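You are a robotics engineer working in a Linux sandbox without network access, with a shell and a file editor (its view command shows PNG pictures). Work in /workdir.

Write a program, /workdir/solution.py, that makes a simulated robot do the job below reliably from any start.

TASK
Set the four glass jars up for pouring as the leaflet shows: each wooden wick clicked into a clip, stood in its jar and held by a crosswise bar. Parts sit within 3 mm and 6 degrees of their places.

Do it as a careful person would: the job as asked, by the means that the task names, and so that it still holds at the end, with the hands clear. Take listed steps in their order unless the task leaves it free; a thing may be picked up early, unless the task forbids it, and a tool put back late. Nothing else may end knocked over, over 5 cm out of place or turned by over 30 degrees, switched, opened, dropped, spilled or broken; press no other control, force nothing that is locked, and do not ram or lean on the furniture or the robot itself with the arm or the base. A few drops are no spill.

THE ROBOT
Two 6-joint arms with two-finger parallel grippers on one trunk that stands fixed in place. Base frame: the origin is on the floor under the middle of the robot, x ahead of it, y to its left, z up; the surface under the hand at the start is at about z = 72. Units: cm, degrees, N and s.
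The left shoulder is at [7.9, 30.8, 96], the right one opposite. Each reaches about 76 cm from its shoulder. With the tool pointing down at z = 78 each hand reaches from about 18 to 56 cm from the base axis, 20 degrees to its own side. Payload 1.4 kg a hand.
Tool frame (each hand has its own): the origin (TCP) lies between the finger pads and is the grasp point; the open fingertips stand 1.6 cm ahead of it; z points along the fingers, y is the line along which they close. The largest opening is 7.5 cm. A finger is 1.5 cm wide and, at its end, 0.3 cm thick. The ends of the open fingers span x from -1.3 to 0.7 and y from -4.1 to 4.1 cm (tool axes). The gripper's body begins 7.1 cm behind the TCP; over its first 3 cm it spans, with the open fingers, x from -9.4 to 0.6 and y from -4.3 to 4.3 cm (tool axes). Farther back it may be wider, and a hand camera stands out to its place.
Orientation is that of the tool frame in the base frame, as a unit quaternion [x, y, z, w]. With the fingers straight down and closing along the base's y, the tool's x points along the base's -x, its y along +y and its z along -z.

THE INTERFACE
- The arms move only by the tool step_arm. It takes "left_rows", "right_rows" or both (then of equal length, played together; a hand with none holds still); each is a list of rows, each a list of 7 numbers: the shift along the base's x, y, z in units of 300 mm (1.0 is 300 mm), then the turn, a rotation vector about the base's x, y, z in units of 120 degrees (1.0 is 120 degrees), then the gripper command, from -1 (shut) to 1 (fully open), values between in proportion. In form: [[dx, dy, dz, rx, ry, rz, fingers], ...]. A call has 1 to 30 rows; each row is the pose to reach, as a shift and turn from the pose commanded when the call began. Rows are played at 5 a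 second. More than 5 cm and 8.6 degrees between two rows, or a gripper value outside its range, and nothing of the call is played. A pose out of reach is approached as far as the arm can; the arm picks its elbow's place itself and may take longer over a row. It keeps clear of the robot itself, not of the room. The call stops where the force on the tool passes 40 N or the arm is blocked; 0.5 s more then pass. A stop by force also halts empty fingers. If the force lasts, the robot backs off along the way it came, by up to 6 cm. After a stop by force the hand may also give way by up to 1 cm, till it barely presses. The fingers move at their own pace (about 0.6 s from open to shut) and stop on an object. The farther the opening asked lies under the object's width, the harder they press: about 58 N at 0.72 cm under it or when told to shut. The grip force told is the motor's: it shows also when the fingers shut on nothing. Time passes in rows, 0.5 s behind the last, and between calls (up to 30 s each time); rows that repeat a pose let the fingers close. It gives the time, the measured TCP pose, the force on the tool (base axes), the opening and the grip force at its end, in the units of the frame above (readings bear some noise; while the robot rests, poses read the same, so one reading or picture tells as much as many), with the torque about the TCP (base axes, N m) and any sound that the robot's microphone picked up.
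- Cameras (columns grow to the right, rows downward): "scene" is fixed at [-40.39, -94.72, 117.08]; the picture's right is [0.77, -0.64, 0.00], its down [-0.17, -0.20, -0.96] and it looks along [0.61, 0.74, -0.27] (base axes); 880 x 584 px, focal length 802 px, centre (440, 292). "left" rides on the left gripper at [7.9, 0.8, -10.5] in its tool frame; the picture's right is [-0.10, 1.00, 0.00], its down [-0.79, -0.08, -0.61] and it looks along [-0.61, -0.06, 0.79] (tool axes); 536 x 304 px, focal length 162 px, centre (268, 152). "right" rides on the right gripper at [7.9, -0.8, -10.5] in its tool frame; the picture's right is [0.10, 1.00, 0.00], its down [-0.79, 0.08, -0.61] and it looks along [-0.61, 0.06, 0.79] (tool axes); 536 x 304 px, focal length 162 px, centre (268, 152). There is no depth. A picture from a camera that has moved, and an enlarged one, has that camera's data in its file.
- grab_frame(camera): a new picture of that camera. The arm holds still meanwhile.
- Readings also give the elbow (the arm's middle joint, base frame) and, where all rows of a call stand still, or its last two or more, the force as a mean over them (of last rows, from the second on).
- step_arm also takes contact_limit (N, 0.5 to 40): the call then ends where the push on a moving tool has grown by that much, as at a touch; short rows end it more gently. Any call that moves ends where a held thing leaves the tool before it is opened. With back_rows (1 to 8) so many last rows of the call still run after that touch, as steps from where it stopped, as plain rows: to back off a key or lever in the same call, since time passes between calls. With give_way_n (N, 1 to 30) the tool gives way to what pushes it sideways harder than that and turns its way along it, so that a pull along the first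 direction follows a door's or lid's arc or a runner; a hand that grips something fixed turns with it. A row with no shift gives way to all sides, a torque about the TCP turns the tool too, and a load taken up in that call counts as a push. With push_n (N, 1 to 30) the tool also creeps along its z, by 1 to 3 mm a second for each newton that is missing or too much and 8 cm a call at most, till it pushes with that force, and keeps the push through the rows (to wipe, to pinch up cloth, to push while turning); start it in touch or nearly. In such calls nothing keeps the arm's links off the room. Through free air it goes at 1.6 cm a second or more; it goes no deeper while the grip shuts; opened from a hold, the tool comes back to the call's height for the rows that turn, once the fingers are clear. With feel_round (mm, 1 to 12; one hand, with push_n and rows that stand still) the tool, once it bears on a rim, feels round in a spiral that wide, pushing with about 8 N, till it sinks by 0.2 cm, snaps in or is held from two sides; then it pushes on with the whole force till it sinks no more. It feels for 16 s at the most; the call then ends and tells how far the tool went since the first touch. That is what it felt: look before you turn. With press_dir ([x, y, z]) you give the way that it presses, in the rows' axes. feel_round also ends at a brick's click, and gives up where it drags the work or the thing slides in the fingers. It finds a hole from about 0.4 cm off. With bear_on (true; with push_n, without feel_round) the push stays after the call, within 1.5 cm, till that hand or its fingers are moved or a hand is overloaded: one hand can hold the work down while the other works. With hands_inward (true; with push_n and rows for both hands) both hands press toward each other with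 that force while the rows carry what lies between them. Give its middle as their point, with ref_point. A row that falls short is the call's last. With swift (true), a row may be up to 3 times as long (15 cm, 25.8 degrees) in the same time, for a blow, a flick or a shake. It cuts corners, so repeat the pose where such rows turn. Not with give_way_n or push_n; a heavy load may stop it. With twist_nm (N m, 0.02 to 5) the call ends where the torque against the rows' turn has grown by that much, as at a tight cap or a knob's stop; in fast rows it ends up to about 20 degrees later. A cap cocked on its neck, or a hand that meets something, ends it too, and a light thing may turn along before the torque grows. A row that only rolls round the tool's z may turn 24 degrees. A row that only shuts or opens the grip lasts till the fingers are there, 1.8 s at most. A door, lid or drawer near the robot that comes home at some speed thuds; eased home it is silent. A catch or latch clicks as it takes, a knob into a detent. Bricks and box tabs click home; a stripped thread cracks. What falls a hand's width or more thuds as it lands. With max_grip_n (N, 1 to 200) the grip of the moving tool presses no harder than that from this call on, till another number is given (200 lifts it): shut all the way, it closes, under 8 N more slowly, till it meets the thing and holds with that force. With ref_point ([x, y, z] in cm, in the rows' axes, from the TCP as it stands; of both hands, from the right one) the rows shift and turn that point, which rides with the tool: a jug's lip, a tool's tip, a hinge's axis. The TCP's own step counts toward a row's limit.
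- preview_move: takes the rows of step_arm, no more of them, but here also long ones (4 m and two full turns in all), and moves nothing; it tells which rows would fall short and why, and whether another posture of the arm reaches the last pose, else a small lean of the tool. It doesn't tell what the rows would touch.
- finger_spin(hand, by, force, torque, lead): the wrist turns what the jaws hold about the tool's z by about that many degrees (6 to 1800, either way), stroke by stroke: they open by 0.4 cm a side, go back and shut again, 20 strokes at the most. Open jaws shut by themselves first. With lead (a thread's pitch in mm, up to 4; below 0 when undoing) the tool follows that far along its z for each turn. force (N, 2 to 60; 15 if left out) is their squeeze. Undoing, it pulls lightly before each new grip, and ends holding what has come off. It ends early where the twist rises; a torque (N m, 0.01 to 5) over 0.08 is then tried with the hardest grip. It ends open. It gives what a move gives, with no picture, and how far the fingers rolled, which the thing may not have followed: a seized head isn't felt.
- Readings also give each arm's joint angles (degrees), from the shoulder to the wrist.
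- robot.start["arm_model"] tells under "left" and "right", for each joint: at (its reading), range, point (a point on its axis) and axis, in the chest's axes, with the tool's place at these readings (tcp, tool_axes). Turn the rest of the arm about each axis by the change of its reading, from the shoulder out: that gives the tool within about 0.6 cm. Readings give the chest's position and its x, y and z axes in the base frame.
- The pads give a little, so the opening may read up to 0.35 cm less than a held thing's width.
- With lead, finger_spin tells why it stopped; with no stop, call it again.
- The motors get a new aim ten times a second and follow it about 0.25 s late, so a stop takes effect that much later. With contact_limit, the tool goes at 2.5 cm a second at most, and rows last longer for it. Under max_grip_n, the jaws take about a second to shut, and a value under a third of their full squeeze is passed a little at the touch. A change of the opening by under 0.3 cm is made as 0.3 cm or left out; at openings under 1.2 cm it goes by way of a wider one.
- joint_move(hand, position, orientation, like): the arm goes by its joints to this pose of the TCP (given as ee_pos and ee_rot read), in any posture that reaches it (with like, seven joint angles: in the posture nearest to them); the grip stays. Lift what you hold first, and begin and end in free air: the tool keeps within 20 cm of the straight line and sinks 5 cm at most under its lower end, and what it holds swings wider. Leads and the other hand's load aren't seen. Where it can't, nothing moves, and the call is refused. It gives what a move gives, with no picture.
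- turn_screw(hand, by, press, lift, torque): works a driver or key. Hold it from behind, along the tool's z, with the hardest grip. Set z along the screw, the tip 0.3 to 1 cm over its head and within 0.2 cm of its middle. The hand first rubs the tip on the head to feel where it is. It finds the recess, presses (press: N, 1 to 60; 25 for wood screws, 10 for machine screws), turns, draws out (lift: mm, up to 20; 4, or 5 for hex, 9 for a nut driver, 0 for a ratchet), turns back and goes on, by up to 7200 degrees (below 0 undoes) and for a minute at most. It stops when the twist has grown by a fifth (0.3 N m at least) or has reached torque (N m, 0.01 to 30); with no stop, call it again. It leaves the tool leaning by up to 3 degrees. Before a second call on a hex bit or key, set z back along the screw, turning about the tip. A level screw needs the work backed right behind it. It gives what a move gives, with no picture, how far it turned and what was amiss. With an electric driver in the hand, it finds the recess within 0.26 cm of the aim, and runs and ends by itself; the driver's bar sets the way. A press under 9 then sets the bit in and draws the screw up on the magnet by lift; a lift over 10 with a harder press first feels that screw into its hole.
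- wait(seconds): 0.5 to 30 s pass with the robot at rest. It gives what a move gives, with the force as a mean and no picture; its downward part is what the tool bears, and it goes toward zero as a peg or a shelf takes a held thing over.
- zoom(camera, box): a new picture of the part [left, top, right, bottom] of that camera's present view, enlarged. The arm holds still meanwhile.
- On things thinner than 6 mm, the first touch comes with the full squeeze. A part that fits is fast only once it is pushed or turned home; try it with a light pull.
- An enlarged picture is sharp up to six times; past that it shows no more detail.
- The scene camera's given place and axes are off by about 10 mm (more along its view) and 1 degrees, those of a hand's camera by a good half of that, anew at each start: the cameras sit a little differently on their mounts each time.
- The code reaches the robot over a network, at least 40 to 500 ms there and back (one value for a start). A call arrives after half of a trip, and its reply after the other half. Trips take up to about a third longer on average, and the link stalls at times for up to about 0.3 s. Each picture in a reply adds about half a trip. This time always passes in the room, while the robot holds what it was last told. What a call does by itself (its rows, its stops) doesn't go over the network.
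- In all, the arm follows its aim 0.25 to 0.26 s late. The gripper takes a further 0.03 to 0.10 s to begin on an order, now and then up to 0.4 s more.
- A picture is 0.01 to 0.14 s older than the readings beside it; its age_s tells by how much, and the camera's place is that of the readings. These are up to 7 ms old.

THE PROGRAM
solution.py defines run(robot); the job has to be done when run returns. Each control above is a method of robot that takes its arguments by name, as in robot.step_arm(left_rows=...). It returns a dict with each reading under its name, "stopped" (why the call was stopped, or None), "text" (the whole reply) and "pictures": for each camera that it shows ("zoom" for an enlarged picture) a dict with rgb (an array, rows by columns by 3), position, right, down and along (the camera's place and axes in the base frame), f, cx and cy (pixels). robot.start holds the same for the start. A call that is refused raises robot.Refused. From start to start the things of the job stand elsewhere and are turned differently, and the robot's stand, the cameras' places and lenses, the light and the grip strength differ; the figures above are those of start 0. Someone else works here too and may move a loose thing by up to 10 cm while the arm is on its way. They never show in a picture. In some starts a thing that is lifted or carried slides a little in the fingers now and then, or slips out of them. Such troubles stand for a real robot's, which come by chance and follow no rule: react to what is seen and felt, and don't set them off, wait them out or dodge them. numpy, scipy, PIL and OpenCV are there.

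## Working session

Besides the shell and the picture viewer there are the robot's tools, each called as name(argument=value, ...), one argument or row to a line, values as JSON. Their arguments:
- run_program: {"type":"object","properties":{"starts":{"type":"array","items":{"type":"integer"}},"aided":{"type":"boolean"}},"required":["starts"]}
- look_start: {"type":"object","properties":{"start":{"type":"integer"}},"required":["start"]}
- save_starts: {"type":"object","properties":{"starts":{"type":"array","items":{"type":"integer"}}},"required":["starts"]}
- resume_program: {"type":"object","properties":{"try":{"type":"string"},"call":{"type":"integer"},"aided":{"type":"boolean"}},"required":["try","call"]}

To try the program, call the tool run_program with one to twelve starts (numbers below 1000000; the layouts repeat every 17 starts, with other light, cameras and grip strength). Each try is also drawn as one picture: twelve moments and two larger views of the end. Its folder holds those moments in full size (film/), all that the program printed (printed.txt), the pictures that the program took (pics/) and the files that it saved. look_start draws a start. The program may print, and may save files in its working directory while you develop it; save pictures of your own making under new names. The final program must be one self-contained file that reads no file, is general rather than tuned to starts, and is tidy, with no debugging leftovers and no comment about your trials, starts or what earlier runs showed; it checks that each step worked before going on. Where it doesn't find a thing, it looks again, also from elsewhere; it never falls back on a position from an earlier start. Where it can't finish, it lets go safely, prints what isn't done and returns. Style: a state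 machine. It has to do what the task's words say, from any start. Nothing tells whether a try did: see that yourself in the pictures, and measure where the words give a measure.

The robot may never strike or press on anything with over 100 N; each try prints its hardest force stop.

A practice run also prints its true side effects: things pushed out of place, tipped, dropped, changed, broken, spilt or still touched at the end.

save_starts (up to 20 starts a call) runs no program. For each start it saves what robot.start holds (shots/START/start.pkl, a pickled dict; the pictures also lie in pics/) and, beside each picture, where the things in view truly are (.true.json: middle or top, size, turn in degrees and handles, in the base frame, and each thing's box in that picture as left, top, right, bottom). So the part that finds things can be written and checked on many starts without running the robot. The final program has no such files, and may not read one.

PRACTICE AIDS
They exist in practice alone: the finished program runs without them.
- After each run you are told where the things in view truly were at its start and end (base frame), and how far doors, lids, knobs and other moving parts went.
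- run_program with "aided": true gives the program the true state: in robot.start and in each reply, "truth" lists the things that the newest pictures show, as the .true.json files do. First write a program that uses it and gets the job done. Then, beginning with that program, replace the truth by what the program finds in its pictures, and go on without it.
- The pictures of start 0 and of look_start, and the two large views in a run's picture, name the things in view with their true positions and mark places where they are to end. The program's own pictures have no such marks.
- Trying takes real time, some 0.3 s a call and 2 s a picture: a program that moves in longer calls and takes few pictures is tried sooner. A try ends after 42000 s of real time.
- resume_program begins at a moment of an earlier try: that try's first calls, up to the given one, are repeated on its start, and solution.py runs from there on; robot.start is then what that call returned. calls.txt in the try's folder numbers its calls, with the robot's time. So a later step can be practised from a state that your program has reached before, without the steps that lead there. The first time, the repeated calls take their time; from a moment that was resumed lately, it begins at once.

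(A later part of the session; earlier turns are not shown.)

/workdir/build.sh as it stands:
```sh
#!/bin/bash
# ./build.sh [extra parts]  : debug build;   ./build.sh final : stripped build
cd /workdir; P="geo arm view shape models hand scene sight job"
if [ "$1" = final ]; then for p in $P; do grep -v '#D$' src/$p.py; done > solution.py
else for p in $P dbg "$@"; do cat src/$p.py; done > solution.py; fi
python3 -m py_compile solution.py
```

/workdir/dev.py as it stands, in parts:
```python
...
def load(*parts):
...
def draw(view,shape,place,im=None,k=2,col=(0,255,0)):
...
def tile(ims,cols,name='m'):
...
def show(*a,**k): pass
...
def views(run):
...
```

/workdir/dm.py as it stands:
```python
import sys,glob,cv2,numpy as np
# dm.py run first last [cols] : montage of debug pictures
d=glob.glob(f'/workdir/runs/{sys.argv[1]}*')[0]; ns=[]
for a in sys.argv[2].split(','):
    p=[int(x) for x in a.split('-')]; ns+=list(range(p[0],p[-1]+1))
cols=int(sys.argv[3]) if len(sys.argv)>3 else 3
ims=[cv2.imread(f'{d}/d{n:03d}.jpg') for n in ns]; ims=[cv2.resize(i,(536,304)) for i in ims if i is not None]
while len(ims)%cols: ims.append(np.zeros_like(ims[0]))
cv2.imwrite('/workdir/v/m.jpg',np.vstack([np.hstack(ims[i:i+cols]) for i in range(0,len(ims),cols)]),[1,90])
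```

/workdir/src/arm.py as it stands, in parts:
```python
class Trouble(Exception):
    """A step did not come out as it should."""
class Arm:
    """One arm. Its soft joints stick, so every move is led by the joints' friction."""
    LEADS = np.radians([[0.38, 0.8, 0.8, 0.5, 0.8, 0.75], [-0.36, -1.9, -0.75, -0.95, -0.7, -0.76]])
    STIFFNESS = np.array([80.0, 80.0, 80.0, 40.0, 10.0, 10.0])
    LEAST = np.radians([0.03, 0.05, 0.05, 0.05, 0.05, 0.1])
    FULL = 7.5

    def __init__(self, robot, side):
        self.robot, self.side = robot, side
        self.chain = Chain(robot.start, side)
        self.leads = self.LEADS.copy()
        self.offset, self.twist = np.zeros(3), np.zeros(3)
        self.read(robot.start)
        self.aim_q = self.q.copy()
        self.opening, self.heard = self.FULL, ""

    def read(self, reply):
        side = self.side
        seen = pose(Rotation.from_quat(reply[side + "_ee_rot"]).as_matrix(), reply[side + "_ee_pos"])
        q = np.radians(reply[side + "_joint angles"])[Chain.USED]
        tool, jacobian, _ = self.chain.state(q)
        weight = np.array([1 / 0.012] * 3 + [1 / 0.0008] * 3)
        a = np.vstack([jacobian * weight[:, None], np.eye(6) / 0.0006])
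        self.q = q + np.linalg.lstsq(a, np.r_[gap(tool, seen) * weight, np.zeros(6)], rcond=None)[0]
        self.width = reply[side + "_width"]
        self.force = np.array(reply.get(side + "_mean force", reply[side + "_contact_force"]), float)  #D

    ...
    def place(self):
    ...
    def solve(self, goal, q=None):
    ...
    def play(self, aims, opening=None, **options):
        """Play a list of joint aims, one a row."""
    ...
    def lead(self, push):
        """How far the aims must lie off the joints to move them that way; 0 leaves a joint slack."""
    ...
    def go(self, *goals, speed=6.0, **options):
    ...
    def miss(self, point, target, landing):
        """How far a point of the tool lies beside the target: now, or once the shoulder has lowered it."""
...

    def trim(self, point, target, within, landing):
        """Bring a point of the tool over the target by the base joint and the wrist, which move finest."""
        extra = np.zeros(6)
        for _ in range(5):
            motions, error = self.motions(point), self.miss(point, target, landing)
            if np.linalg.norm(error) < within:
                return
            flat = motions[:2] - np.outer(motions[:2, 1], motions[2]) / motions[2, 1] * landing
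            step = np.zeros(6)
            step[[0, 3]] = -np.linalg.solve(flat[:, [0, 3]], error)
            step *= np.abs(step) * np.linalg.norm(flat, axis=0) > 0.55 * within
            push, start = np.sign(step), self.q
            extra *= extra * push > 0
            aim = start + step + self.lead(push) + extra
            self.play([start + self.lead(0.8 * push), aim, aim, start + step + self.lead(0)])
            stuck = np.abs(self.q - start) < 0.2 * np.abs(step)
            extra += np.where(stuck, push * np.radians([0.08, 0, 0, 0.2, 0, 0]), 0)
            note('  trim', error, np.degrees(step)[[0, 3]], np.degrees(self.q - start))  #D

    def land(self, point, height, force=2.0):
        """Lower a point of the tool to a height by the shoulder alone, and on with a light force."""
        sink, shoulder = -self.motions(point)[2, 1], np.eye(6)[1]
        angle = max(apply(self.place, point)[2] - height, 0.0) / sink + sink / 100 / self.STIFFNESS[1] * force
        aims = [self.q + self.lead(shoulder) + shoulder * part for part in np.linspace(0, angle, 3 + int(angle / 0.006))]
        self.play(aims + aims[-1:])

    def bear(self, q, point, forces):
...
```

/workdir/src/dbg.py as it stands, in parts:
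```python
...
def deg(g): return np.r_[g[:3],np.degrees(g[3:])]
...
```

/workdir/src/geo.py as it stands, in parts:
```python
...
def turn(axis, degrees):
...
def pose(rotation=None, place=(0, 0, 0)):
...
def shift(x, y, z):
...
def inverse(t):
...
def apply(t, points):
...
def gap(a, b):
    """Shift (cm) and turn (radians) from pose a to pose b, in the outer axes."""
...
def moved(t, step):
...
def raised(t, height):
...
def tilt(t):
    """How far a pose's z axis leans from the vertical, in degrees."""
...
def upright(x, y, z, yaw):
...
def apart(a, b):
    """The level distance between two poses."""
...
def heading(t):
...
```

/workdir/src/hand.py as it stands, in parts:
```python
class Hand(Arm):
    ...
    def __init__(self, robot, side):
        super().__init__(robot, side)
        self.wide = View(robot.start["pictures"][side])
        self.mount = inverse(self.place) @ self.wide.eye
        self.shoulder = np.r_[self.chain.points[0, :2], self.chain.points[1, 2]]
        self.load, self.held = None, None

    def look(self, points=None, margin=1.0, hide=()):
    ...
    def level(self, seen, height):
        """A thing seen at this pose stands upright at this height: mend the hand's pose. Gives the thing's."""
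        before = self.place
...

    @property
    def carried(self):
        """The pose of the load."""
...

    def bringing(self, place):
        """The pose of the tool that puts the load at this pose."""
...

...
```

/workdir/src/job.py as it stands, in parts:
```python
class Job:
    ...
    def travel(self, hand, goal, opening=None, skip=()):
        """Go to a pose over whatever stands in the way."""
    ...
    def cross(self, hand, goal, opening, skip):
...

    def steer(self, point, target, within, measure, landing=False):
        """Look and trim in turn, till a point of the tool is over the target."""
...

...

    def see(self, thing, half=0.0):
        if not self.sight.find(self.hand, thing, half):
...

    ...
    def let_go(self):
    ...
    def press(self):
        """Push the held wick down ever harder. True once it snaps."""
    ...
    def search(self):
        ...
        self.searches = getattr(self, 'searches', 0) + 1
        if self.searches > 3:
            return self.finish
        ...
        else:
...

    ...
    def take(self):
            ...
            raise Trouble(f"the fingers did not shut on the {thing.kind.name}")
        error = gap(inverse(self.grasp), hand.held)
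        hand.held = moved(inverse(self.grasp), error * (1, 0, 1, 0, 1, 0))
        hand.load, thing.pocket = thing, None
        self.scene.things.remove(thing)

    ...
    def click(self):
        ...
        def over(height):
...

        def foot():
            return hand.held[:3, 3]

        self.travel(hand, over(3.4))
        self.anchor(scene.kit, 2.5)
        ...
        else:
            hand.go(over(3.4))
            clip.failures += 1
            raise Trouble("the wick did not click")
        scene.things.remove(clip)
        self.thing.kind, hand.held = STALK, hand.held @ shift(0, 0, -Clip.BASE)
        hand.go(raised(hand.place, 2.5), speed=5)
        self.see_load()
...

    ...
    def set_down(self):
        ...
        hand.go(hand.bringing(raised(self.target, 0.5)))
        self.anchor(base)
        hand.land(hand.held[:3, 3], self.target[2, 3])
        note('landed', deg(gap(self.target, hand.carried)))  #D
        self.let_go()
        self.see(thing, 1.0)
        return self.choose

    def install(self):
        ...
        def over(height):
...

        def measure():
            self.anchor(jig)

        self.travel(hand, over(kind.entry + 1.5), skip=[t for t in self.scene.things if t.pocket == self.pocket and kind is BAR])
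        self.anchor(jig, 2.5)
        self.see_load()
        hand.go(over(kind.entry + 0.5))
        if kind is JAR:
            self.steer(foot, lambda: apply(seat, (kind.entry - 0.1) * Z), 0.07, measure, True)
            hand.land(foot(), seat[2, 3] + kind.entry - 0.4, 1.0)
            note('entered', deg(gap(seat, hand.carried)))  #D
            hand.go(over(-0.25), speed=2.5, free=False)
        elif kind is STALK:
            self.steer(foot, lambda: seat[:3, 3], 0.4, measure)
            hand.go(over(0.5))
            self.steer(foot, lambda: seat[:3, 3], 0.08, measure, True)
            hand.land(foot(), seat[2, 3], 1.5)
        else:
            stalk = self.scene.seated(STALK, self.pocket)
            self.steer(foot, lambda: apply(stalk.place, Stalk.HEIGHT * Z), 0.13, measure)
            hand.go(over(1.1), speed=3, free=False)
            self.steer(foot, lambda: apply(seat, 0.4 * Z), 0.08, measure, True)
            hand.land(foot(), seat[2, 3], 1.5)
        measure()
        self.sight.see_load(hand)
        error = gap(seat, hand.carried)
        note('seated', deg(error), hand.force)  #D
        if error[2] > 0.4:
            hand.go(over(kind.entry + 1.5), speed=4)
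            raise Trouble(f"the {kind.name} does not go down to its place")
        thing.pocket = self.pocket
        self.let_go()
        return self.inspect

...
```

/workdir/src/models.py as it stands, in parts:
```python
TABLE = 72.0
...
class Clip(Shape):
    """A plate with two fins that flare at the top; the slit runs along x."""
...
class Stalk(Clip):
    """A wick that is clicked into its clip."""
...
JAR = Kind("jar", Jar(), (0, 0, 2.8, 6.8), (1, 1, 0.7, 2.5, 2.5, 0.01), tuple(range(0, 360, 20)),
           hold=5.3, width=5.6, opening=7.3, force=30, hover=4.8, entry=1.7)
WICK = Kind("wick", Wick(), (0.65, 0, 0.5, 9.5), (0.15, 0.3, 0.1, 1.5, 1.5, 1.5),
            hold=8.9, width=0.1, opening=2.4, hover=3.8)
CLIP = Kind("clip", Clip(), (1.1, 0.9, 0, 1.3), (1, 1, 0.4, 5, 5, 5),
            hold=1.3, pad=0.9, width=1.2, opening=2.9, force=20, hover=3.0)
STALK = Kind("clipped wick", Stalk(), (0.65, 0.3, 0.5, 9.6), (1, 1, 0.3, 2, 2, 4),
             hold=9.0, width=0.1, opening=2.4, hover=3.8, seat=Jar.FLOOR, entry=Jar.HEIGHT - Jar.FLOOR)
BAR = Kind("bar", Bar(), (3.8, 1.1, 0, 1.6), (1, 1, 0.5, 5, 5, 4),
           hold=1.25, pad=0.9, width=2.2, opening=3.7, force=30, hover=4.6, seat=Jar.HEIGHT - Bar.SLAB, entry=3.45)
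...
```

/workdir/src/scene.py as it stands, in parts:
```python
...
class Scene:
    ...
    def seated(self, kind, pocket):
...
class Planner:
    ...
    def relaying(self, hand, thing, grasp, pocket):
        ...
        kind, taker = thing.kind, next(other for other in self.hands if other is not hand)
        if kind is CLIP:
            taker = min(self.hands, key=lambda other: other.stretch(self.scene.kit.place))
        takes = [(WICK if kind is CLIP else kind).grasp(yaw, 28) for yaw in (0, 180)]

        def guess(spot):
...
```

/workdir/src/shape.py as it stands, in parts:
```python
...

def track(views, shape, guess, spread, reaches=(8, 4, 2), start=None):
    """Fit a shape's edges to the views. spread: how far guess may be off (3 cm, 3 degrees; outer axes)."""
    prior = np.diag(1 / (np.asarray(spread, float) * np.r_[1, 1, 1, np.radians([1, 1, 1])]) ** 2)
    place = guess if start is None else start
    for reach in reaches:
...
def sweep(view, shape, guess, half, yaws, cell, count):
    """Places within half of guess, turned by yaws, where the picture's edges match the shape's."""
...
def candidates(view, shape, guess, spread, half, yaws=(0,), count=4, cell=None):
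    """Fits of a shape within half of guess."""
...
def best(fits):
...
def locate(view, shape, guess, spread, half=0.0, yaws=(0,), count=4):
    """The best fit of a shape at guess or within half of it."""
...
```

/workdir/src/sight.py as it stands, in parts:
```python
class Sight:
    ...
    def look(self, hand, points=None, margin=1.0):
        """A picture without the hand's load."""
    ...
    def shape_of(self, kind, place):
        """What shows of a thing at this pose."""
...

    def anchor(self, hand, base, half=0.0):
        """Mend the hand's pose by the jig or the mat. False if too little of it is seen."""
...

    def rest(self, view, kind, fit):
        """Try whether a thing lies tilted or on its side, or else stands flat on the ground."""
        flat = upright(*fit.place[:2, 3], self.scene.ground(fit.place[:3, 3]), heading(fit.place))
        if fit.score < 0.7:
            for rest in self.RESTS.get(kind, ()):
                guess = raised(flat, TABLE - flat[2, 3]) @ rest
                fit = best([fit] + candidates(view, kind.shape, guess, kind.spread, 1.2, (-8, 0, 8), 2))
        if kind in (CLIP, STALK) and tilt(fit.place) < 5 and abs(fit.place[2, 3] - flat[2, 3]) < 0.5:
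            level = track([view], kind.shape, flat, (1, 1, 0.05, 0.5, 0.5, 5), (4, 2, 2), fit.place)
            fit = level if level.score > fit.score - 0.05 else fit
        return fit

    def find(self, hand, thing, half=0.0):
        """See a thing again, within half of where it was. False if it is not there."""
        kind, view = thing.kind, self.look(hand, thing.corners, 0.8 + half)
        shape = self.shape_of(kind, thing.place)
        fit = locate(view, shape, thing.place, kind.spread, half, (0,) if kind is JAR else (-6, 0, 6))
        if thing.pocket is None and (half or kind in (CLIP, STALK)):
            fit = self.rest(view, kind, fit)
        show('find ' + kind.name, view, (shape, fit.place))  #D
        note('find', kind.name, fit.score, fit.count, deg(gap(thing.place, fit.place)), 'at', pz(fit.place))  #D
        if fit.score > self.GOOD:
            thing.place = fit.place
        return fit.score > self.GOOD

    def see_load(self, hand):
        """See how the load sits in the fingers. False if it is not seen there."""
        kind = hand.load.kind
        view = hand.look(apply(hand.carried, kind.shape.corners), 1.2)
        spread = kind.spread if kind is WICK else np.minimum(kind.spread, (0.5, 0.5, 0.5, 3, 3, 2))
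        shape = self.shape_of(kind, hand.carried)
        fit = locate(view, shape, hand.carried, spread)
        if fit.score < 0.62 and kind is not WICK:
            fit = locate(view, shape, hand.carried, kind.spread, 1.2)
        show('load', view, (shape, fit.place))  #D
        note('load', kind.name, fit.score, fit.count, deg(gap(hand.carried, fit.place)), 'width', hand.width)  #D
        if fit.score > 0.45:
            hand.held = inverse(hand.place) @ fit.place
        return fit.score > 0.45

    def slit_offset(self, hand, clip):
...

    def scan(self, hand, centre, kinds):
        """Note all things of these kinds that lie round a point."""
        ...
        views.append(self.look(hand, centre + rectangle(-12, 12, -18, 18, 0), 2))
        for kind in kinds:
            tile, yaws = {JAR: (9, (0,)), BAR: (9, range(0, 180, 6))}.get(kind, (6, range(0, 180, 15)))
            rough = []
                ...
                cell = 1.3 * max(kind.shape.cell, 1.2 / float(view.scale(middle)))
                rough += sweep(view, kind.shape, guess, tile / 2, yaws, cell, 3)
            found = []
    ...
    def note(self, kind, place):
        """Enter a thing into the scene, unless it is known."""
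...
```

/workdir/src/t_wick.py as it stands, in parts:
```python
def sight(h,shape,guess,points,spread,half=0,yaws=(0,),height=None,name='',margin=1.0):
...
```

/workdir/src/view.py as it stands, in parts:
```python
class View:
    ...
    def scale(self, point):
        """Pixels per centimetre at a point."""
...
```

```bash
cd /workdir && grep -hv miss runs/020_start*/dbg.txt | cut -c1-220
```

```text
[0 c9] left A- [ 0.03 -0.2   0.02 -0.16  0.04  0.05 -0.17  0.04] 0.1 [0.12 0.04 0.03 0.2  0.11 0.12] [ 0.45 -1.16]
[0 c17] left B+ [-0.45 -0.32 -0.58 -0.41 -0.31 -0.35 -0.29 -0.47] 0.09 [0.07 0.05 0.03 0.58 0.03 0.04] [ 0.45 -1.16]
[0 c25] left C- [0.14 0.12 0.18 0.15 0.09 0.1  0.02 0.11] 0.04 [0.16 0.02 0.03 0.18 0.11 0.03] [ 0.45 -1.16]
[0 c33] left D-ramp [ 0.1  -0.11 -0.01  0.25 -0.04 -0.26 -0.01  0.11] 0.14 [0.11 0.04 0.05 0.26 0.03 0.04] [ 0.45 -1.16]
[0 c41] left E- [-0.06 -0.16 -0.07 -0.18  0.19 -0.04 -0.05  0.2 ] 0.13 [0.09 0.03 0.02 0.2  0.02 0.05] [ 0.45 -1.16]
[0 c51] right A- [-0.05 -0.22 -0.06  0.13 -0.2   0.01 -0.12 -0.18] 0.11 [0.06 0.04 0.06 0.22 0.08 0.1 ] [ 0.45 -1.16]
[0 c59] right B+ [-0.28 -0.78 -0.52 -0.63 -0.53 -0.58 -0.52 -0.45] 0.13 [0.09 0.05 0.04 0.78 0.04 0.04] [ 0.45 -1.16]
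[0 c67] right C- [ 0.05  0.06 -0.08  0.02  0.13  0.18  0.24 -0.02] 0.1 [0.1  0.07 0.05 0.24 0.05 0.05] [ 0.45 -1.16]
[0 c75] right D-ramp [ 0.05  0.13 -0.11  0.08  0.05  0.06 -0.15  0.01] 0.09 [0.02 0.03 0.05 0.15 0.03 0.01] [ 0.45 -1.16]
[0 c83] right E- [-0.23  0.05 -0.05 -0.   -0.1  -0.24 -0.2  -0.23] 0.11 [0.05 0.04 0.03 0.24 0.04 0.04] [ 0.45 -1.16]
[0 c9] left A- [-0.38 -0.37  0.03  0.11 -0.03 -0.27 -0.21 -0.05] 0.17 [0.07 0.06 0.03 0.38 0.04 0.05] [ 0.45 -1.16]
[0 c17] left B+ [-0.53 -0.63 -0.47 -0.52 -0.58 -0.53 -0.32 -0.51] 0.09 [0.03 0.08 0.08 0.63 0.05 0.04] [ 0.45 -1.16]
[0 c25] left C- [-0.33  0.03 -0.22 -0.05 -0.03 -0.05  0.07  0.22] 0.16 [0.09 0.04 0.03 0.33 0.02 0.07] [ 0.45 -1.16]
[0 c33] left D-ramp [-0.14 -0.06 -0.2  -0.09  0.1  -0.07 -0.1   0.02] 0.09 [0.11 0.03 0.04 0.2  0.04 0.05] [ 0.45 -1.16]
[0 c41] left E- [-0.12 -0.19 -0.2  -0.25 -0.02 -0.02  0.02  0.16] 0.13 [0.09 0.09 0.08 0.25 0.03 0.03] [ 0.45 -1.16]
[0 c51] right A- [ 0.02 -0.13  0.02  0.14 -0.16 -0.04 -0.3  -0.06] 0.12 [0.14 0.06 0.02 0.3  0.08 0.08] [ 0.45 -1.16]
[0 c59] right B+ [-0.3  -0.28 -0.46 -0.4  -0.41 -0.31 -0.58 -0.42] 0.09 [0.04 0.02 0.03 0.58 0.04 0.06] [ 0.45 -1.16]
[0 c67] right C- [ 0.05  0.25 -0.07 -0.16  0.03  0.21  0.32  0.17] 0.16 [0.03 0.03 0.03 0.32 0.03 0.04] [ 0.45 -1.16]
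[0 c75] right D-ramp [ 0.33  0.13 -0.02 -0.29  0.03 -0.2   0.02 -0.4 ] 0.22 [0.1  0.05 0.02 0.4  0.04 0.03] [ 0.45 -1.16]
[0 c83] right E- [-0.24 -0.13 -0.05 -0.04 -0.09 -0.12 -0.11 -0.14] 0.06 [0.08 0.04 0.03 0.24 0.04 0.04] [ 0.45 -1.16]
```

```bash
cd /workdir
grep -n "scan\|== \|chosen\|discover\|tie" runs/019_start7/dbg.txt | cut -c1-330
```

```text
1:[0 c0] == begin 0
6:[1 c9] discover jig 0.78 329 [ 50.19  10.93  72.44  -1.03  -1.58 -90.58] [0.53 0.6  0.65 0.78]
7:[2 c10] discover mat 0.7 234 [ 55.22 -19.26  73.12   0.8   -2.97  -3.02] [0.45 0.48 0.6  0.7 ]
11:[4 c13] tie 0.82 [ 1.29 -0.11  0.06  0.32  0.29 -2.21]
12:[4 c18] scan bar [(0.74, [36.3, -23.5, 72.5, -1.1, -5.1, 173.2]), (0.53, [35.7, -18.1, 73.1, -1.8, -56.8, 88.3]), (0.67, [34.2, -30.8, 72.3, -0.4, -2.2, 30.8]), (0.6, [39.1, -16.0, 72.6, 11.2, 0.2, -2.0]), (0.61, [36.1, -26.4, 73.1, -56.2, 7.6, 172.4]), (0.58, [32.0, -7.0, 73.1, -1.9, -57.2, 88.1])]
13:[5 c18] scan clip [(0.69, [48.0, -11.2, 72.8, 0.1, -0.0, -1.7]), (0.72, [47.8, -16.6, 72.8, 0.1, -0.0, -1.9]), (0.71, [49.0, -32.2, 72.0, -0.0, -0.0, 96.9]), (0.67, [47.6, -22.0, 72.8, 0.0, -0.0, -1.7])]
14:[6 c18] == choose 8.1
15:[6 c18] == search 8.1
21:[7 c26] scan jar [(0.84, [53.0, 48.8, 72.3, 0.1, -0.6, -0.0]), (0.82, [45.0, 41.5, 72.2, 0.1, -0.4, -0.0]), (0.79, [52.7, 39.5, 72.3, 0.0, -0.5, -0.0])]
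22:[8 c26] == choose 17.4
23:[8 c26] chosen 3 left jar 1.87 [52.75 39.53 72.28  0.01 -0.48 -0.  ] lean 28.0
24:[8 c26] == fetch 17.4
34:[11 c33] == deliver 30.5
36:[11 c33] == install 30.5
64:[18 c57] == inspect 63.3
68:[20 c59] == choose 63.3
69:[20 c59] chosen 2 left jar 1.4 [44.96 41.48 72.24  0.08 -0.43 -0.  ] lean 20.0
70:[20 c59] == fetch 63.3
85:[25 c70] == deliver 79.2
87:[25 c70] == install 79.2
107:[31 c87] == inspect 103.1
111:[33 c89] == choose 103.1
112:[33 c89] chosen 1 left jar 1.35 [53.04 48.78 72.28  0.14 -0.61 -0.  ] lean 20.0
113:[33 c89] == fetch 103.1
125:[37 c98] == deliver 116.8
127:[37 c98] == install 116.8
151:[44 c118] == inspect 143.2
155:[46 c120] == choose 143.2
156:[46 c120] == search 143.2
160:[47 c127] scan jar []
161:[48 c127] == choose 146.9
162:[48 c127] == search 146.9
166:[49 c134] scan jar []
167:[50 c134] == choose 149.9
168:[50 c134] == search 149.9
169:[50 c134] == finish 149.9
```

```bash
cd /workdir && python3 dm.py 019_start7 4,5,6,8,9,47,48 2; python3 -c "
import json
for t in json.load(open('shots/7/pics/000_scene.true.json')) if False else []: print(t)
"; ls shots/7/pics; head -c 1500 shots/7/pics/*scene.true.json
```

```text
000_left.json
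000_left.png
000_left.true.json
000_right.json
000_right.png
000_right.true.json
000_scene.json
000_scene.png
000_scene.true.json
{"time_s": 0.0, "things": [{"name": "pouring jig", "centre": [49.4, 11.1, 73.4], "size": [34.4, 10.0, 2.8], "yaw": -90.0, "tilt": 0, "foot_top_z": [72.0, 74.8], "box": [285, 249, 535, 346]}, {"name": "glass jar", "centre": [41.9, 48.6, 75.8], "size": [5.6, 5.6, 6.8], "yaw": -90.0, "tilt": 0, "foot_top_z": [72.4, 79.2], "box": [107, 275, 163, 332]}, {"name": "wick clip", "centre": [48.0, -11.4, 73.4], "size": [2.2, 1.8, 1.3], "yaw": 0.0, "tilt": 0, "foot_top_z": [72.8, 74.1], "box": [562, 317, 575, 334]}, {"name": "centring bar", "centre": [39.1, -9.4, 73.2], "size": [7.6, 2.2, 1.6], "yaw": -86.0, "tilt": 7, "foot_top_z": [72.0, 74.5], "box": [522, 372, 579, 392]}, {"name": "glass jar", "centre": [43.3, 41.1, 75.8], "size": [5.6, 5.6, 6.8], "yaw": 106.0, "tilt": 0, "foot_top_z": [72.4, 79.2], "box": [164, 272, 217, 330]}, {"name": "wick clip", "centre": [48.0, -16.8, 73.4], "size": [2.2, 1.8, 1.3], "yaw": 0.0, "tilt": 0, "foot_top_z": [72.8, 74.1], "box": [600, 321, 613, 338]}, {"name": "centring bar", "centre": [39.7, -16.8, 73.6], "size": [7.6, 2.2, 1.6], "yaw": 0.0, "tilt": 0, "foot_top_z": [72.8, 74.4], "box": [595, 354, 616, 413]}, {"name": "glass jar", "centre": [51.1, 39.4, 75.8], "size": [5.6, 5.6, 6.8], "yaw": -90.0, "tilt": 0, "foot_top_z": [72.4, 79.2], "box": [192, 226, 242, 283]}, {"name": "wick clip", "centre": [48.0, -22.2, 73.4], "size": [2.2, 1.8, 1.3], "yaw": 0.0, "tilt": 0, "foot_top_z": [72.8, 74.1], "box": [639, 326, 652, 343]}, {"name": "centring bar", "c
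```

View /workdir/v/m.jpg

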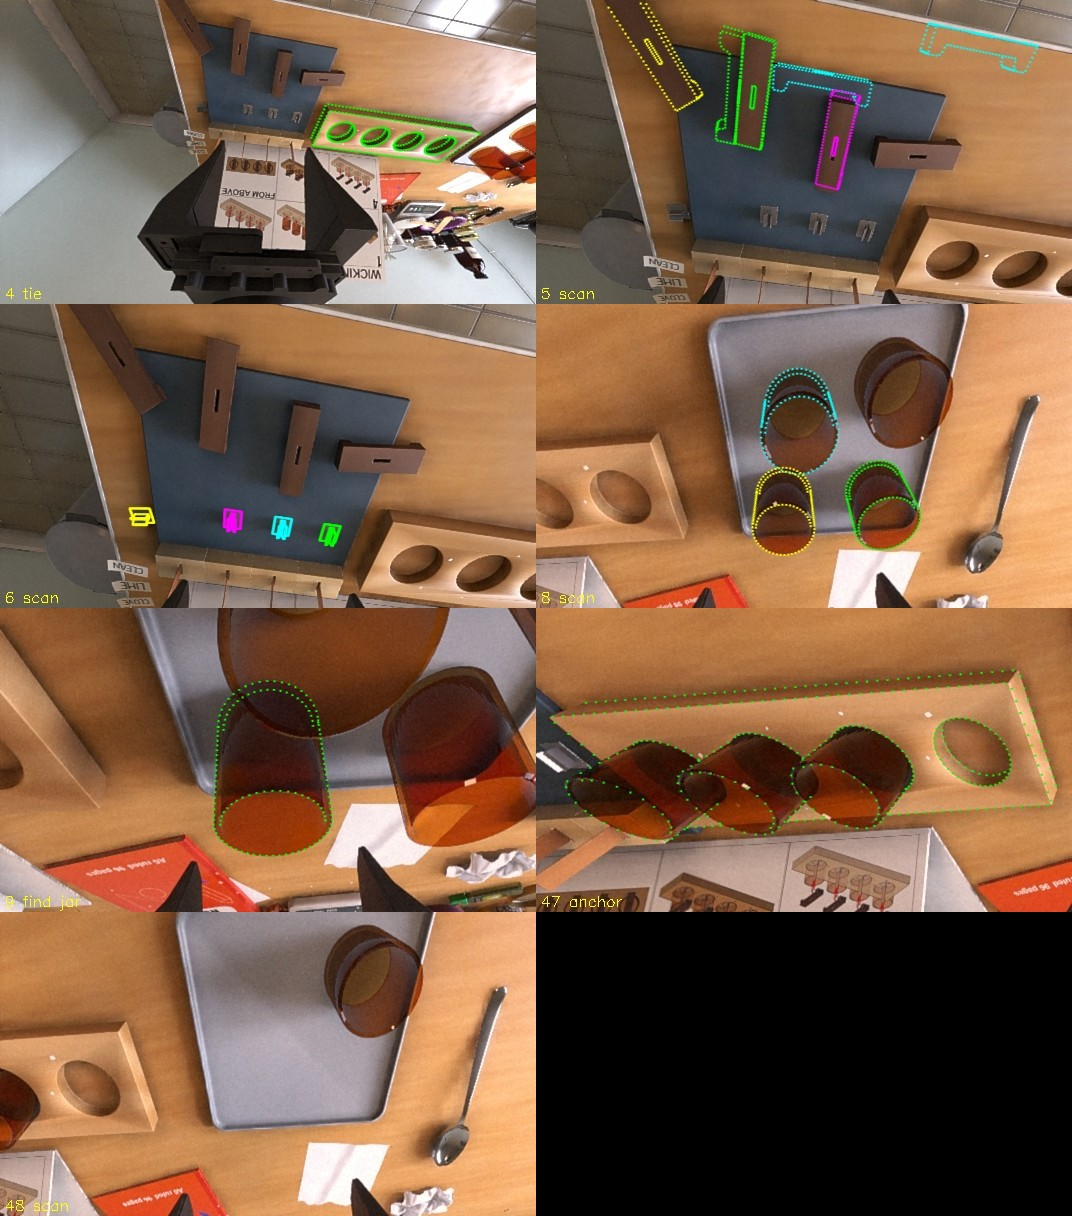

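```bash
cd /workdir && ls runs; cat src/t_survey.py; ls *.py; ls runs/010_start*/ | head -20
```

```text
002_start1
003_start7
004_start7
005_start11
005_start7
006_start7
007_start7
008_start7
009_start1
011_start0
011_start1
011_start10
011_start12
011_start15
011_start6
012_start7
013_start3
013_start7
014_start0
014_start7
015_start13
016_start13
016_start3
016_start7
017_start0
018_start0
019_start0
019_start12
019_start7
020_start0
020_start12

import pickle
def pack(view): return dict(rgb=view.rgb,eye=view.eye,f=view.f,centre=view.centre,hidden=view.hidden,told=view.told)
def run(robot):
    R,L=Hand(robot,'right'),Hand(robot,'left'); th=robot.start['truth']; out={}
    get=lambda n:[t for t in th if n in t['name']]
    w=get('wooden wick'); kit=np.array([w[0]['centre'][0],max(t['centre'][1] for t in w)-8.1,72])
    jig=np.array(get('jig')[0]['centre']); jars=np.mean([t['centre'] for t in get('jar')],0)
    log=[]
    def go(h,g):
        h.go(g,speed=25); log.append((h.side,np.degrees(h.miss).round(2).tolist(),h.push.tolist(),gap(h.place,g).round(3).tolist()))
    go(L,pose(tool_axes(0,0),(33,32,97)))
    go(R,pose(tool_axes(0,0),(32,-17,97)))
    for h in (R,L):
        f=h.calibrate(); g=gap(h.told_mount,h.mount); print(h.side,round(f.score,2),g[:3].round(2),np.degrees(g[3:]).round(2))
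        h.grip(0.6)
        out[h.side+'0']=pack(h.look())
    go(R,pose(tool_axes(0,0),kit+(-12,0,20)))
    out['kit']=pack(R.look())
    for i,(x0,x1,y0,y1) in enumerate(((-24,-10,-20,0),(-24,-10,-4,16),(-12,3,-20,0),(-12,3,-4,16))):
        out['mat%d'%i]=pack(R.look(kit+rectangle(x0,x1,y0,y1,1),1))
    out['jig0']=pack(L.look(jig+rectangle(-10,10,-20,20,0),1))
    go(L,pose(tool_axes(20,0),np.r_[jars[:2]+(-7,-4),94]))
    out['tray']=pack(L.look())
    out['jars']=pack(L.look(jars+cuboid(-9,9,-9,9,-3.4,3.4),2))
    pickle.dump(dict(views=out,truth=th,log=log),open('log.pkl','wb'))
an_ident.py
an_ident2.py
an_kin.py
an_kin2.py
an_kin3.py
an_move.py
dev.py
dm.py
dz.py
f_fing.py
f_fing2.py
f_fing3.py
f_jar.py
f_jig.py
f_jig2.py
f_parts.py
f_rack.py
lay.py
mont.py
plan_test.py
sheet.py
solution.pyls: cannot access 'runs/010_start*/': No such file or directory
```

```bash
cd /workdir && cat > t1.py <<'EOF'
from dev import *
import time
V=views('019_start0')
def pz(t): return np.r_[t[:3,3],np.degrees(np.cross(Z,t[:3,2])[:2]),heading(t)]
guess=V[67][2][0][1]
ims=[]
for n in (67,68,69,70,71):
    v=V[n][0]
    t=time.time(); f=locate(v,CLIP.shape,guess,CLIP.spread); t1=time.time()-t
    g=locate(v,CLIP.shape,guess,(1,1,.05,.5,.5,5),0.4,(-4,0,4)); t2=time.time()-t-t1
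    print(n,round(f.score,2),pz(f.place),round(g.score,2),pz(g.place),t1,t2,v.scale(guess[:3,3]))
    ims.append(draw(v,CLIP.shape,g.place)[100:560,300:800]); guess=g.place
tile(ims,3)
EOF
python3 t1.py
```

```text
67 0.77 [ 42.05 -11.61  72.81   0.78  -0.6    0.19] 0.75 [ 42.04 -11.61  72.81   0.61  -0.33   0.17] 0.015127897262573242 0.058923959732055664 57.325964305840664
68 0.58 [ 42.13 -11.46  72.82   6.63  -1.41  -0.01] 0.76 [ 42.11 -11.46  72.81   0.68  -0.37   0.04] 0.016045331954956055 0.05652785301208496 58.15419255274958
69 0.58 [ 42.09 -11.3   72.79   2.64  -0.67   0.14] 0.77 [ 42.06 -11.3   72.81   0.75  -0.44   0.26] 0.015485048294067383 0.0466616153717041 57.63158343787244
70 0.55 [ 42.08 -11.12  72.8    6.74  -1.66   0.34] 0.77 [ 42.05 -11.13  72.8    0.78  -0.48   0.4 ] 0.016001224517822266 0.055709123611450195 57.70904720352795
71 0.57 [ 42.11 -10.94  72.81   6.7   -1.61   0.4 ] 0.77 [ 42.09 -10.95  72.8    0.77  -0.51   0.48] 0.01564788818359375 0.04555797576904297 57.80063753023122
```

```bash
cd /workdir && mkdir -p old && cp -r src old/src_ctx3 && python3 - <<'EOF'
import re
def sub(path,a,b,cnt=1):
    s=open(path).read(); assert s.count(a)>=1,(path,a); open(path,'w').write(s.replace(a,b,cnt))
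# shape: prior about a pivot
sub('src/shape.py','''def track(views, shape, guess, spread, reaches=(8, 4, 2), start=None):
    """Fit a shape's edges to the views. spread: how far guess may be off (3 cm, 3 degrees; outer axes)."""
    prior = np.diag(1 / (np.asarray(spread, float) * np.r_[1, 1, 1, np.radians([1, 1, 1])]) ** 2)
    place''','''def stiffness(spread, place, pivot):
    """The weights that hold a pose to within spread (3 cm, 3 degrees), told in the pivot's frame if there is one."""
    change = np.eye(6)
    if pivot is not None:
        change[:3, 3:] = np.cross(np.eye(3), pivot[:3, 3] - place[:3, 3]).T
        change = np.kron(np.eye(2), pivot[:3, :3].T) @ change
    change = change / (np.asarray(spread, float) * np.r_[1, 1, 1, np.radians([1, 1, 1])])[:, None]
    return change.T @ change


def track(views, shape, guess, spread, reaches=(8, 4, 2), start=None, pivot=None):
    """Fit a shape's edges to the views. spread: how far guess may be off."""
    prior = stiffness(spread, guess, pivot)
    place''')
# arm: trim with back-off
s=open('src/arm.py').read()
a=s.index('    def trim('); b=s.index('    def land(')
s=s[:a]+'''    def trim(self, point, target, within, landing):
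        """Bring a point of the tool over the target by the base joint and the wrist, which move finest.

        The wrist jumps as it breaks loose, so it always backs off first and comes in from the same side.
        """
        base, wrist = np.eye(6)[[0, 3]]
        extra = 0.0
        for _ in range(4):
            motions, error = self.motions(point), self.miss(point, target, landing)
            if np.linalg.norm(error) < within:
                return
            flat = (motions[:2] - np.outer(motions[:2, 1], motions[2]) / motions[2, 1] * landing)[:, [0, 3]]
            steps = -np.linalg.solve(flat, error)
            swing, bend = steps * (np.abs(steps) * np.linalg.norm(flat, axis=0) > 0.6 * within)
            start, goal, way = self.q, self.q + swing * base + bend * wrist, np.sign(swing) * base
            extra *= extra * swing > 0
            back = goal + (max(self.BACK, -bend) * wrist + self.lead(way + 1.5 * wrist)) if bend else start + self.lead(0.8 * way)
            aim = goal + self.lead(way) + extra * base + bool(bend) * wrist * (self.wrist_lead - self.lead(0))
            if bend < -self.BACK:
                back = start + self.lead(0.8 * (way - wrist))
            self.play([back, back, aim, aim, goal + self.lead(0)])
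            self.wrist_lead -= bool(bend) * 0.4 * np.clip(self.q[3] - goal[3], -0.007, 0.007)
            extra += np.sign(swing) * math.radians(0.08) * (abs(self.q[0] - start[0]) < 0.3 * abs(swing))
            note('  trim', error, np.degrees([swing, bend]), np.degrees(self.q - start), np.degrees(self.wrist_lead))  #D

'''+s[b:]
s=s.replace("    FULL = 7.5\n","    BACK = math.radians(0.6)\n    FULL = 7.5\n")
s=s.replace("self.leads = self.LEADS.copy()","self.leads, self.wrist_lead = self.LEADS.copy(), math.radians(-1.1)")
s=s.replace("back = goal + (max(self.BACK, -bend) * wrist + self.lead(way + 1.5 * wrist)) if bend else start + self.lead(0.8 * way)\n            aim = goal + self.lead(way) + extra * base + bool(bend) * wrist * (self.wrist_lead - self.lead(0))\n            if bend < -self.BACK:\n                back = start + self.lead(0.8 * (way - wrist))\n",
"back = start + self.lead(0.8 * way)\n            if bend and bend > -self.BACK:\n                back += wrist * (bend + self.BACK + self.lead(1.5)[3] - self.lead(0)[3])\n            aim = goal + self.lead(way) + extra * base + bool(bend) * wrist * (self.wrist_lead - self.lead(0))\n")
s=s.replace("        self.force = np.array(reply.get(side + \"_mean force\", reply[side + \"_contact_force\"]), float)  #D","        self.force = np.array(reply[side + \"_contact_force\"], float)  #D")
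open('src/arm.py','w').write(s)

# hand
sub('src/hand.py','''        self.load, self.held = None, None
''','''        self.load, self.held, self.square = None, None, None
''')
sub('src/hand.py','''    @property
    def carried(self):''','''    def squared(self):
        """The held pose without what flat pads rule out: it can only slide and turn in their plane."""
        return moved(self.square, gap(self.square, self.held) * (1, 0, 1, 0, 1, 0))

    def ground(self, height):
        """The load rests at this height, so it lies that much nearer or farther along the line of sight."""
        foot, eye = self.carried[:3, 3], (self.place @ self.mount)[:3, 3]
        self.held = inverse(self.place) @ pose(None, (eye - foot) * (height - foot[2]) / (eye[2] - foot[2])) @ self.carried

    @property
    def carried(self):''')

s=open('src/sight.py').read()
a=s.index('    def rest('); b=s.index('    def scan(')
s=s[:a]+'''    def rest(self, view, kind, fit):
        """Try whether a thing that fits badly lies tilted or on its side."""
        flat, bar = upright(*fit.place[:2, 3], TABLE, heading(fit.place)), max(fit.score + 0.06, 0.62)
        for rest in self.RESTS.get(kind, ()) if fit.score < 0.7 else ():
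            other = best(candidates(view, kind.shape, flat @ rest, kind.spread, 1.2, (-8, 0, 8), 2))
            if other.score > bar:
                fit, bar = other, other.score
        return fit

    def flatten(self, view, shape, fit, height):
        """A small thing's tilt and distance show poorly: have it stand flat at this height if that fits as well."""
        if tilt(fit.place) > 8 or abs(fit.place[2, 3] - height) > 0.6:
            return fit
        flat = upright(*fit.place[:2, 3], height, heading(fit.place))
        level = track([view], shape, flat, (1, 1, 0.02, 0.5, 0.5, 5), (4, 2, 2), fit.place)
        return level if level.score > fit.score - 0.05 else fit

    def find(self, hand, thing, half=0.4):
        """See a thing again, within half of where it was. False if it is not there."""
        kind, view = thing.kind, self.look(hand, thing.corners, 0.5 + half)
        shape = self.shape_of(kind, thing.place)
        fit = locate(view, shape, thing.place, kind.spread, half, (0,) if kind is JAR else (-5, 0, 5))
        if thing.pocket is None and half > 1:
            fit = self.rest(view, kind, fit)
        if kind in (CLIP, STALK):
            seat = None if thing.pocket is None else self.scene.seat(kind, thing.pocket)
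            fit = self.flatten(view, shape, fit, self.scene.ground(fit.place[:3, 3]) if seat is None else seat[2, 3])
        show('find ' + kind.name, view, (shape, fit.place))  #D
        note('find', kind.name, fit.score, fit.count, deg(gap(thing.place, fit.place)), 'at', pz(fit.place))  #D
        if fit.score > self.GOOD:
            thing.place = fit.place
        return fit.score > self.GOOD

    def see_load(self, hand):
        """See how the load sits in the fingers. False if it is not seen there."""
        kind = hand.load.kind
        view = hand.look(apply(hand.carried, kind.shape.corners), 1.2)
        shape, guess = self.shape_of(kind, hand.carried), hand.place @ hand.squared()
        spread = (0.15, 0.1, 0.15, 0.7, 1.0, 0.7) if kind in (WICK, STALK) else (0.4, 0.15, 0.4, 1.5, 3, 1.5)
        fit = track([view], shape, guess, spread, (10, 6, 3, 2), hand.carried, hand.place)
        if fit.score < 0.62:
            starts = [hand.place @ moved(hand.squared(), (x, 0, z, 0, 0, 0)) for x in (-0.5, 0, 0.5) for z in (-0.5, 0, 0.5, 1)]
            starts += [hand.place @ pose(turn(Y, angle)) @ hand.squared() for angle in (-12, -8, -4, 4, 8, 12)]
            other = best([track([view], shape, start, spread, (10, 6, 3, 2), None, hand.place) for start in starts])
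            fit = other if other.score > fit.score + 0.04 else fit
        show('load', view, (shape, fit.place))  #D
        note('load', kind.name, fit.score, fit.count, deg(gap(hand.carried, fit.place)), 'in hand', deg(gap(hand.square, inverse(hand.place) @ fit.place)), 'width', hand.width)  #D
        if fit.score > 0.45:
            hand.held = inverse(hand.place) @ fit.place
        return fit.score > 0.45

'''+s[b:]
s=s.replace('''        for kind in kinds:
            tile, yaws''','''        for view in views:  #D
            show('survey', view)  #D
        note('survey centre', centre)  #D
        for kind in kinds:
            tile, yaws''')
s=s.replace("{JAR: (9, (0,)), BAR","{JAR: (4.5, (0,)), BAR")
s=s.replace("rough += sweep(view, kind.shape, guess, tile / 2, yaws, cell, 3)","rough += sweep(view, kind.shape, guess, tile / 2, yaws, cell, 1 if kind is JAR else 3)")
s=s.replace('''                    if fit.score > self.GOOD:
                        found.append(fit)''','''                    if kind is CLIP:
                        fit = self.flatten(view, kind.shape, fit, self.scene.ground(fit.place[:3, 3]))
                    if fit.score > self.GOOD:
                        found.append(fit)''')
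open('src/sight.py','w').write(s)

s=open('src/job.py').read()
a=s.index('    def steer('); b=s.index('    def anchor(')
s=s[:a]+'''    def steer(self, point, target, within, measure, landing=False, rounds=4):
        """Look and trim in turn, till a point of the tool is over the target. Gives what is left."""
        for attempt in range(rounds + 1):
            measure()
            error = np.linalg.norm(self.hand.miss(point(), target(), landing))
            note('steer', error, self.hand.miss(point(), target(), landing))  #D
            if error < within * (1 + 0.2 * attempt) or attempt == rounds:
                return error
            self.hand.trim(point(), target(), 0.8 * within, landing)

    def foot(self):
        return self.hand.held[:3, 3]

    def settle(self, seat, within, measure):
        """Land the load on its seat, and again till it stands close enough. False if it does not go down."""
        hand = self.hand
        for attempt in range(5):
            self.steer(self.foot, lambda: seat[:3, 3], 0.7 * within, measure, True, 2)
            hand.land(self.foot(), seat[2, 3])
            measure()
            self.see_load()
            error = gap(seat, hand.carried)
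            if error[2] > 0.5:
                return False
            hand.ground(seat[2, 3])
            note('landed', deg(error), 'grounded', gap(seat, hand.carried)[:2], hand.force)  #D
            if apart(seat, hand.carried) < within * (1 + 0.15 * attempt) or attempt == 4:
                return True
            hand.go(hand.bringing(raised(seat, 0.45)), speed=3, free=False)

'''+s[b:]
s=s.replace('''    def see(self, thing, half=0.0):''','''    def see(self, thing, half=0.4):''')
s=s.replace('''        error = gap(inverse(self.grasp), hand.held)
        hand.held = moved(inverse(self.grasp), error * (1, 0, 1, 0, 1, 0))
''','''        hand.square = inverse(self.grasp)
        hand.held = hand.squared()
''')
a=s.index('''        def foot():
            return hand.held[:3, 3]

        self.travel(hand, over(3.4))'''); b=s.index('''        else:
            hand.go(over(3.4))''')
s=s[:a]+'''        def along_slit():
            across = clip.place[:2, 1]
            aim = apply(clip.place, 0.35 * Z)
            return aim + np.r_[across * (across @ hand.miss(self.foot(), aim, True)), 0]

        self.travel(hand, over(3.4))
        self.anchor(scene.kit, 2.5)
        self.see(clip, 2.5)
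        self.see_load()
        for attempt in range(5):
            hand.go(over(1.9))
            self.steer(self.foot, lambda: clip.place[:3, 3], 0.12, lambda: self.see(clip))
            hand.go(over(0.85), speed=3, free=False)
            self.steer(self.foot, along_slit, 0.09, lambda: self.see(clip), True, 2)
            hand.land(self.foot(), clip.place[2, 3] + Clip.REST)
            self.see(clip)
            sunk = hand.carried[2, 3] < clip.place[2, 3] + 0.6
            note('slit', apply(inverse(clip.place), hand.carried[:3, 3]))  #D
            if sunk:
                hand.ground(clip.place[2, 3] + Clip.REST)
            offset = apply(inverse(clip.place), hand.carried[:3, 3])
            note('slit grounded', offset)  #D
            if sunk and abs(offset[0]) < 0.13 + 0.02 * attempt and abs(offset[1]) < 0.15 and self.press():
                break
'''+s[b:]
s=s.replace('''        self.thing.kind, hand.held = STALK, hand.held @ shift(0, 0, -Clip.BASE)
''','''        self.thing.kind = STALK
        hand.held, hand.square = (place @ shift(0, 0, -Clip.BASE) for place in (hand.held, hand.square))
''')
s=s.replace('''        self.anchor(base)
        hand.land(hand.held[:3, 3], self.target[2, 3])
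        note('landed', deg(gap(self.target, hand.carried)))  #D
''','''        if not self.settle(self.target, 0.7, lambda: self.anchor(base)):
            raise Trouble(f"the {thing.kind.name} does not come down on the table")
''')
s=s.replace("        self.see(thing, 1.0)\n        return self.choose","        self.see(thing, 1.2)\n        return self.choose")
a=s.index('''        def foot():
            return hand.held[:3, 3]

        def measure():'''); b=s.index('''        thing.pocket = self.pocket
        self.let_go()''')
s=s[:a]+'''        def measure():
            self.anchor(jig)

        self.travel(hand, over(kind.entry + 1.5), skip=[t for t in self.scene.things if t.pocket == self.pocket and kind is BAR])
        self.anchor(jig, 2.5)
        self.see_load()
        hand.go(over(kind.entry + 0.6))
        if kind is JAR:
            self.steer(self.foot, lambda: apply(seat, (kind.entry - 0.1) * Z), 0.07, measure, True)
            hand.land(self.foot(), seat[2, 3] + kind.entry - 0.4, 1.0)
            note('entered', deg(gap(seat, hand.carried)))  #D
            hand.go(over(-0.25), speed=2.5, free=False)
            measure()
            self.see_load()
            note('seated', deg(gap(seat, hand.carried)), hand.force)  #D
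            down = hand.carried[2, 3] < seat[2, 3] + 0.4
        elif kind is STALK:
            self.steer(self.foot, lambda: seat[:3, 3], 0.4, measure)
            hand.go(over(0.6))
            down = self.settle(seat, 0.11, measure)
        else:
            stalk = self.scene.seated(STALK, self.pocket)
            self.steer(self.foot, lambda: apply(stalk.place, Stalk.HEIGHT * Z), 0.13, measure)
            hand.go(over(1.2), speed=3, free=False)
            self.steer(self.foot, lambda: seat[:3, 3], 0.1, measure)
            hand.go(over(0.4), speed=3, free=False)
            down = self.settle(seat, 0.2, measure)
        if not down:
            hand.go(over(kind.entry + 1.5), speed=4)
            raise Trouble(f"the {kind.name} does not go down to its place")
'''+s[b:]
s=s.replace("if self.searches > 3:","if self.searches > 5:")
open('src/job.py','w').write(s)
EOF
sed -n '/def trim/,/def land/p' src/arm.py; ./build.sh && echo built
```

```text
    def trim(self, point, target, within, landing):
        """Bring a point of the tool over the target by the base joint and the wrist, which move finest.

        The wrist jumps as it breaks loose, so it always backs off first and comes in from the same side.
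        """
        base, wrist = np.eye(6)[[0, 3]]
        extra = 0.0
        for _ in range(4):
            motions, error = self.motions(point), self.miss(point, target, landing)
            if np.linalg.norm(error) < within:
                return
            flat = (motions[:2] - np.outer(motions[:2, 1], motions[2]) / motions[2, 1] * landing)[:, [0, 3]]
            steps = -np.linalg.solve(flat, error)
            swing, bend = steps * (np.abs(steps) * np.linalg.norm(flat, axis=0) > 0.6 * within)
            start, goal, way = self.q, self.q + swing * base + bend * wrist, np.sign(swing) * base
            extra *= extra * swing > 0
            back = start + self.lead(0.8 * way)
            if bend and bend > -self.BACK:
                back += wrist * (bend + self.BACK + self.lead(1.5)[3] - self.lead(0)[3])
            aim = goal + self.lead(way) + extra * base + bool(bend) * wrist * (self.wrist_lead - self.lead(0))
            self.play([back, back, aim, aim, goal + self.lead(0)])
            self.wrist_lead -= bool(bend) * 0.4 * np.clip(self.q[3] - goal[3], -0.007, 0.007)
            extra += np.sign(swing) * math.radians(0.08) * (abs(self.q[0] - start[0]) < 0.3 * abs(swing))
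            note('  trim', error, np.degrees([swing, bend]), np.degrees(self.q - start), np.degrees(self.wrist_lead))  #D

    def land(self, point, height, force=2.0):
built
```

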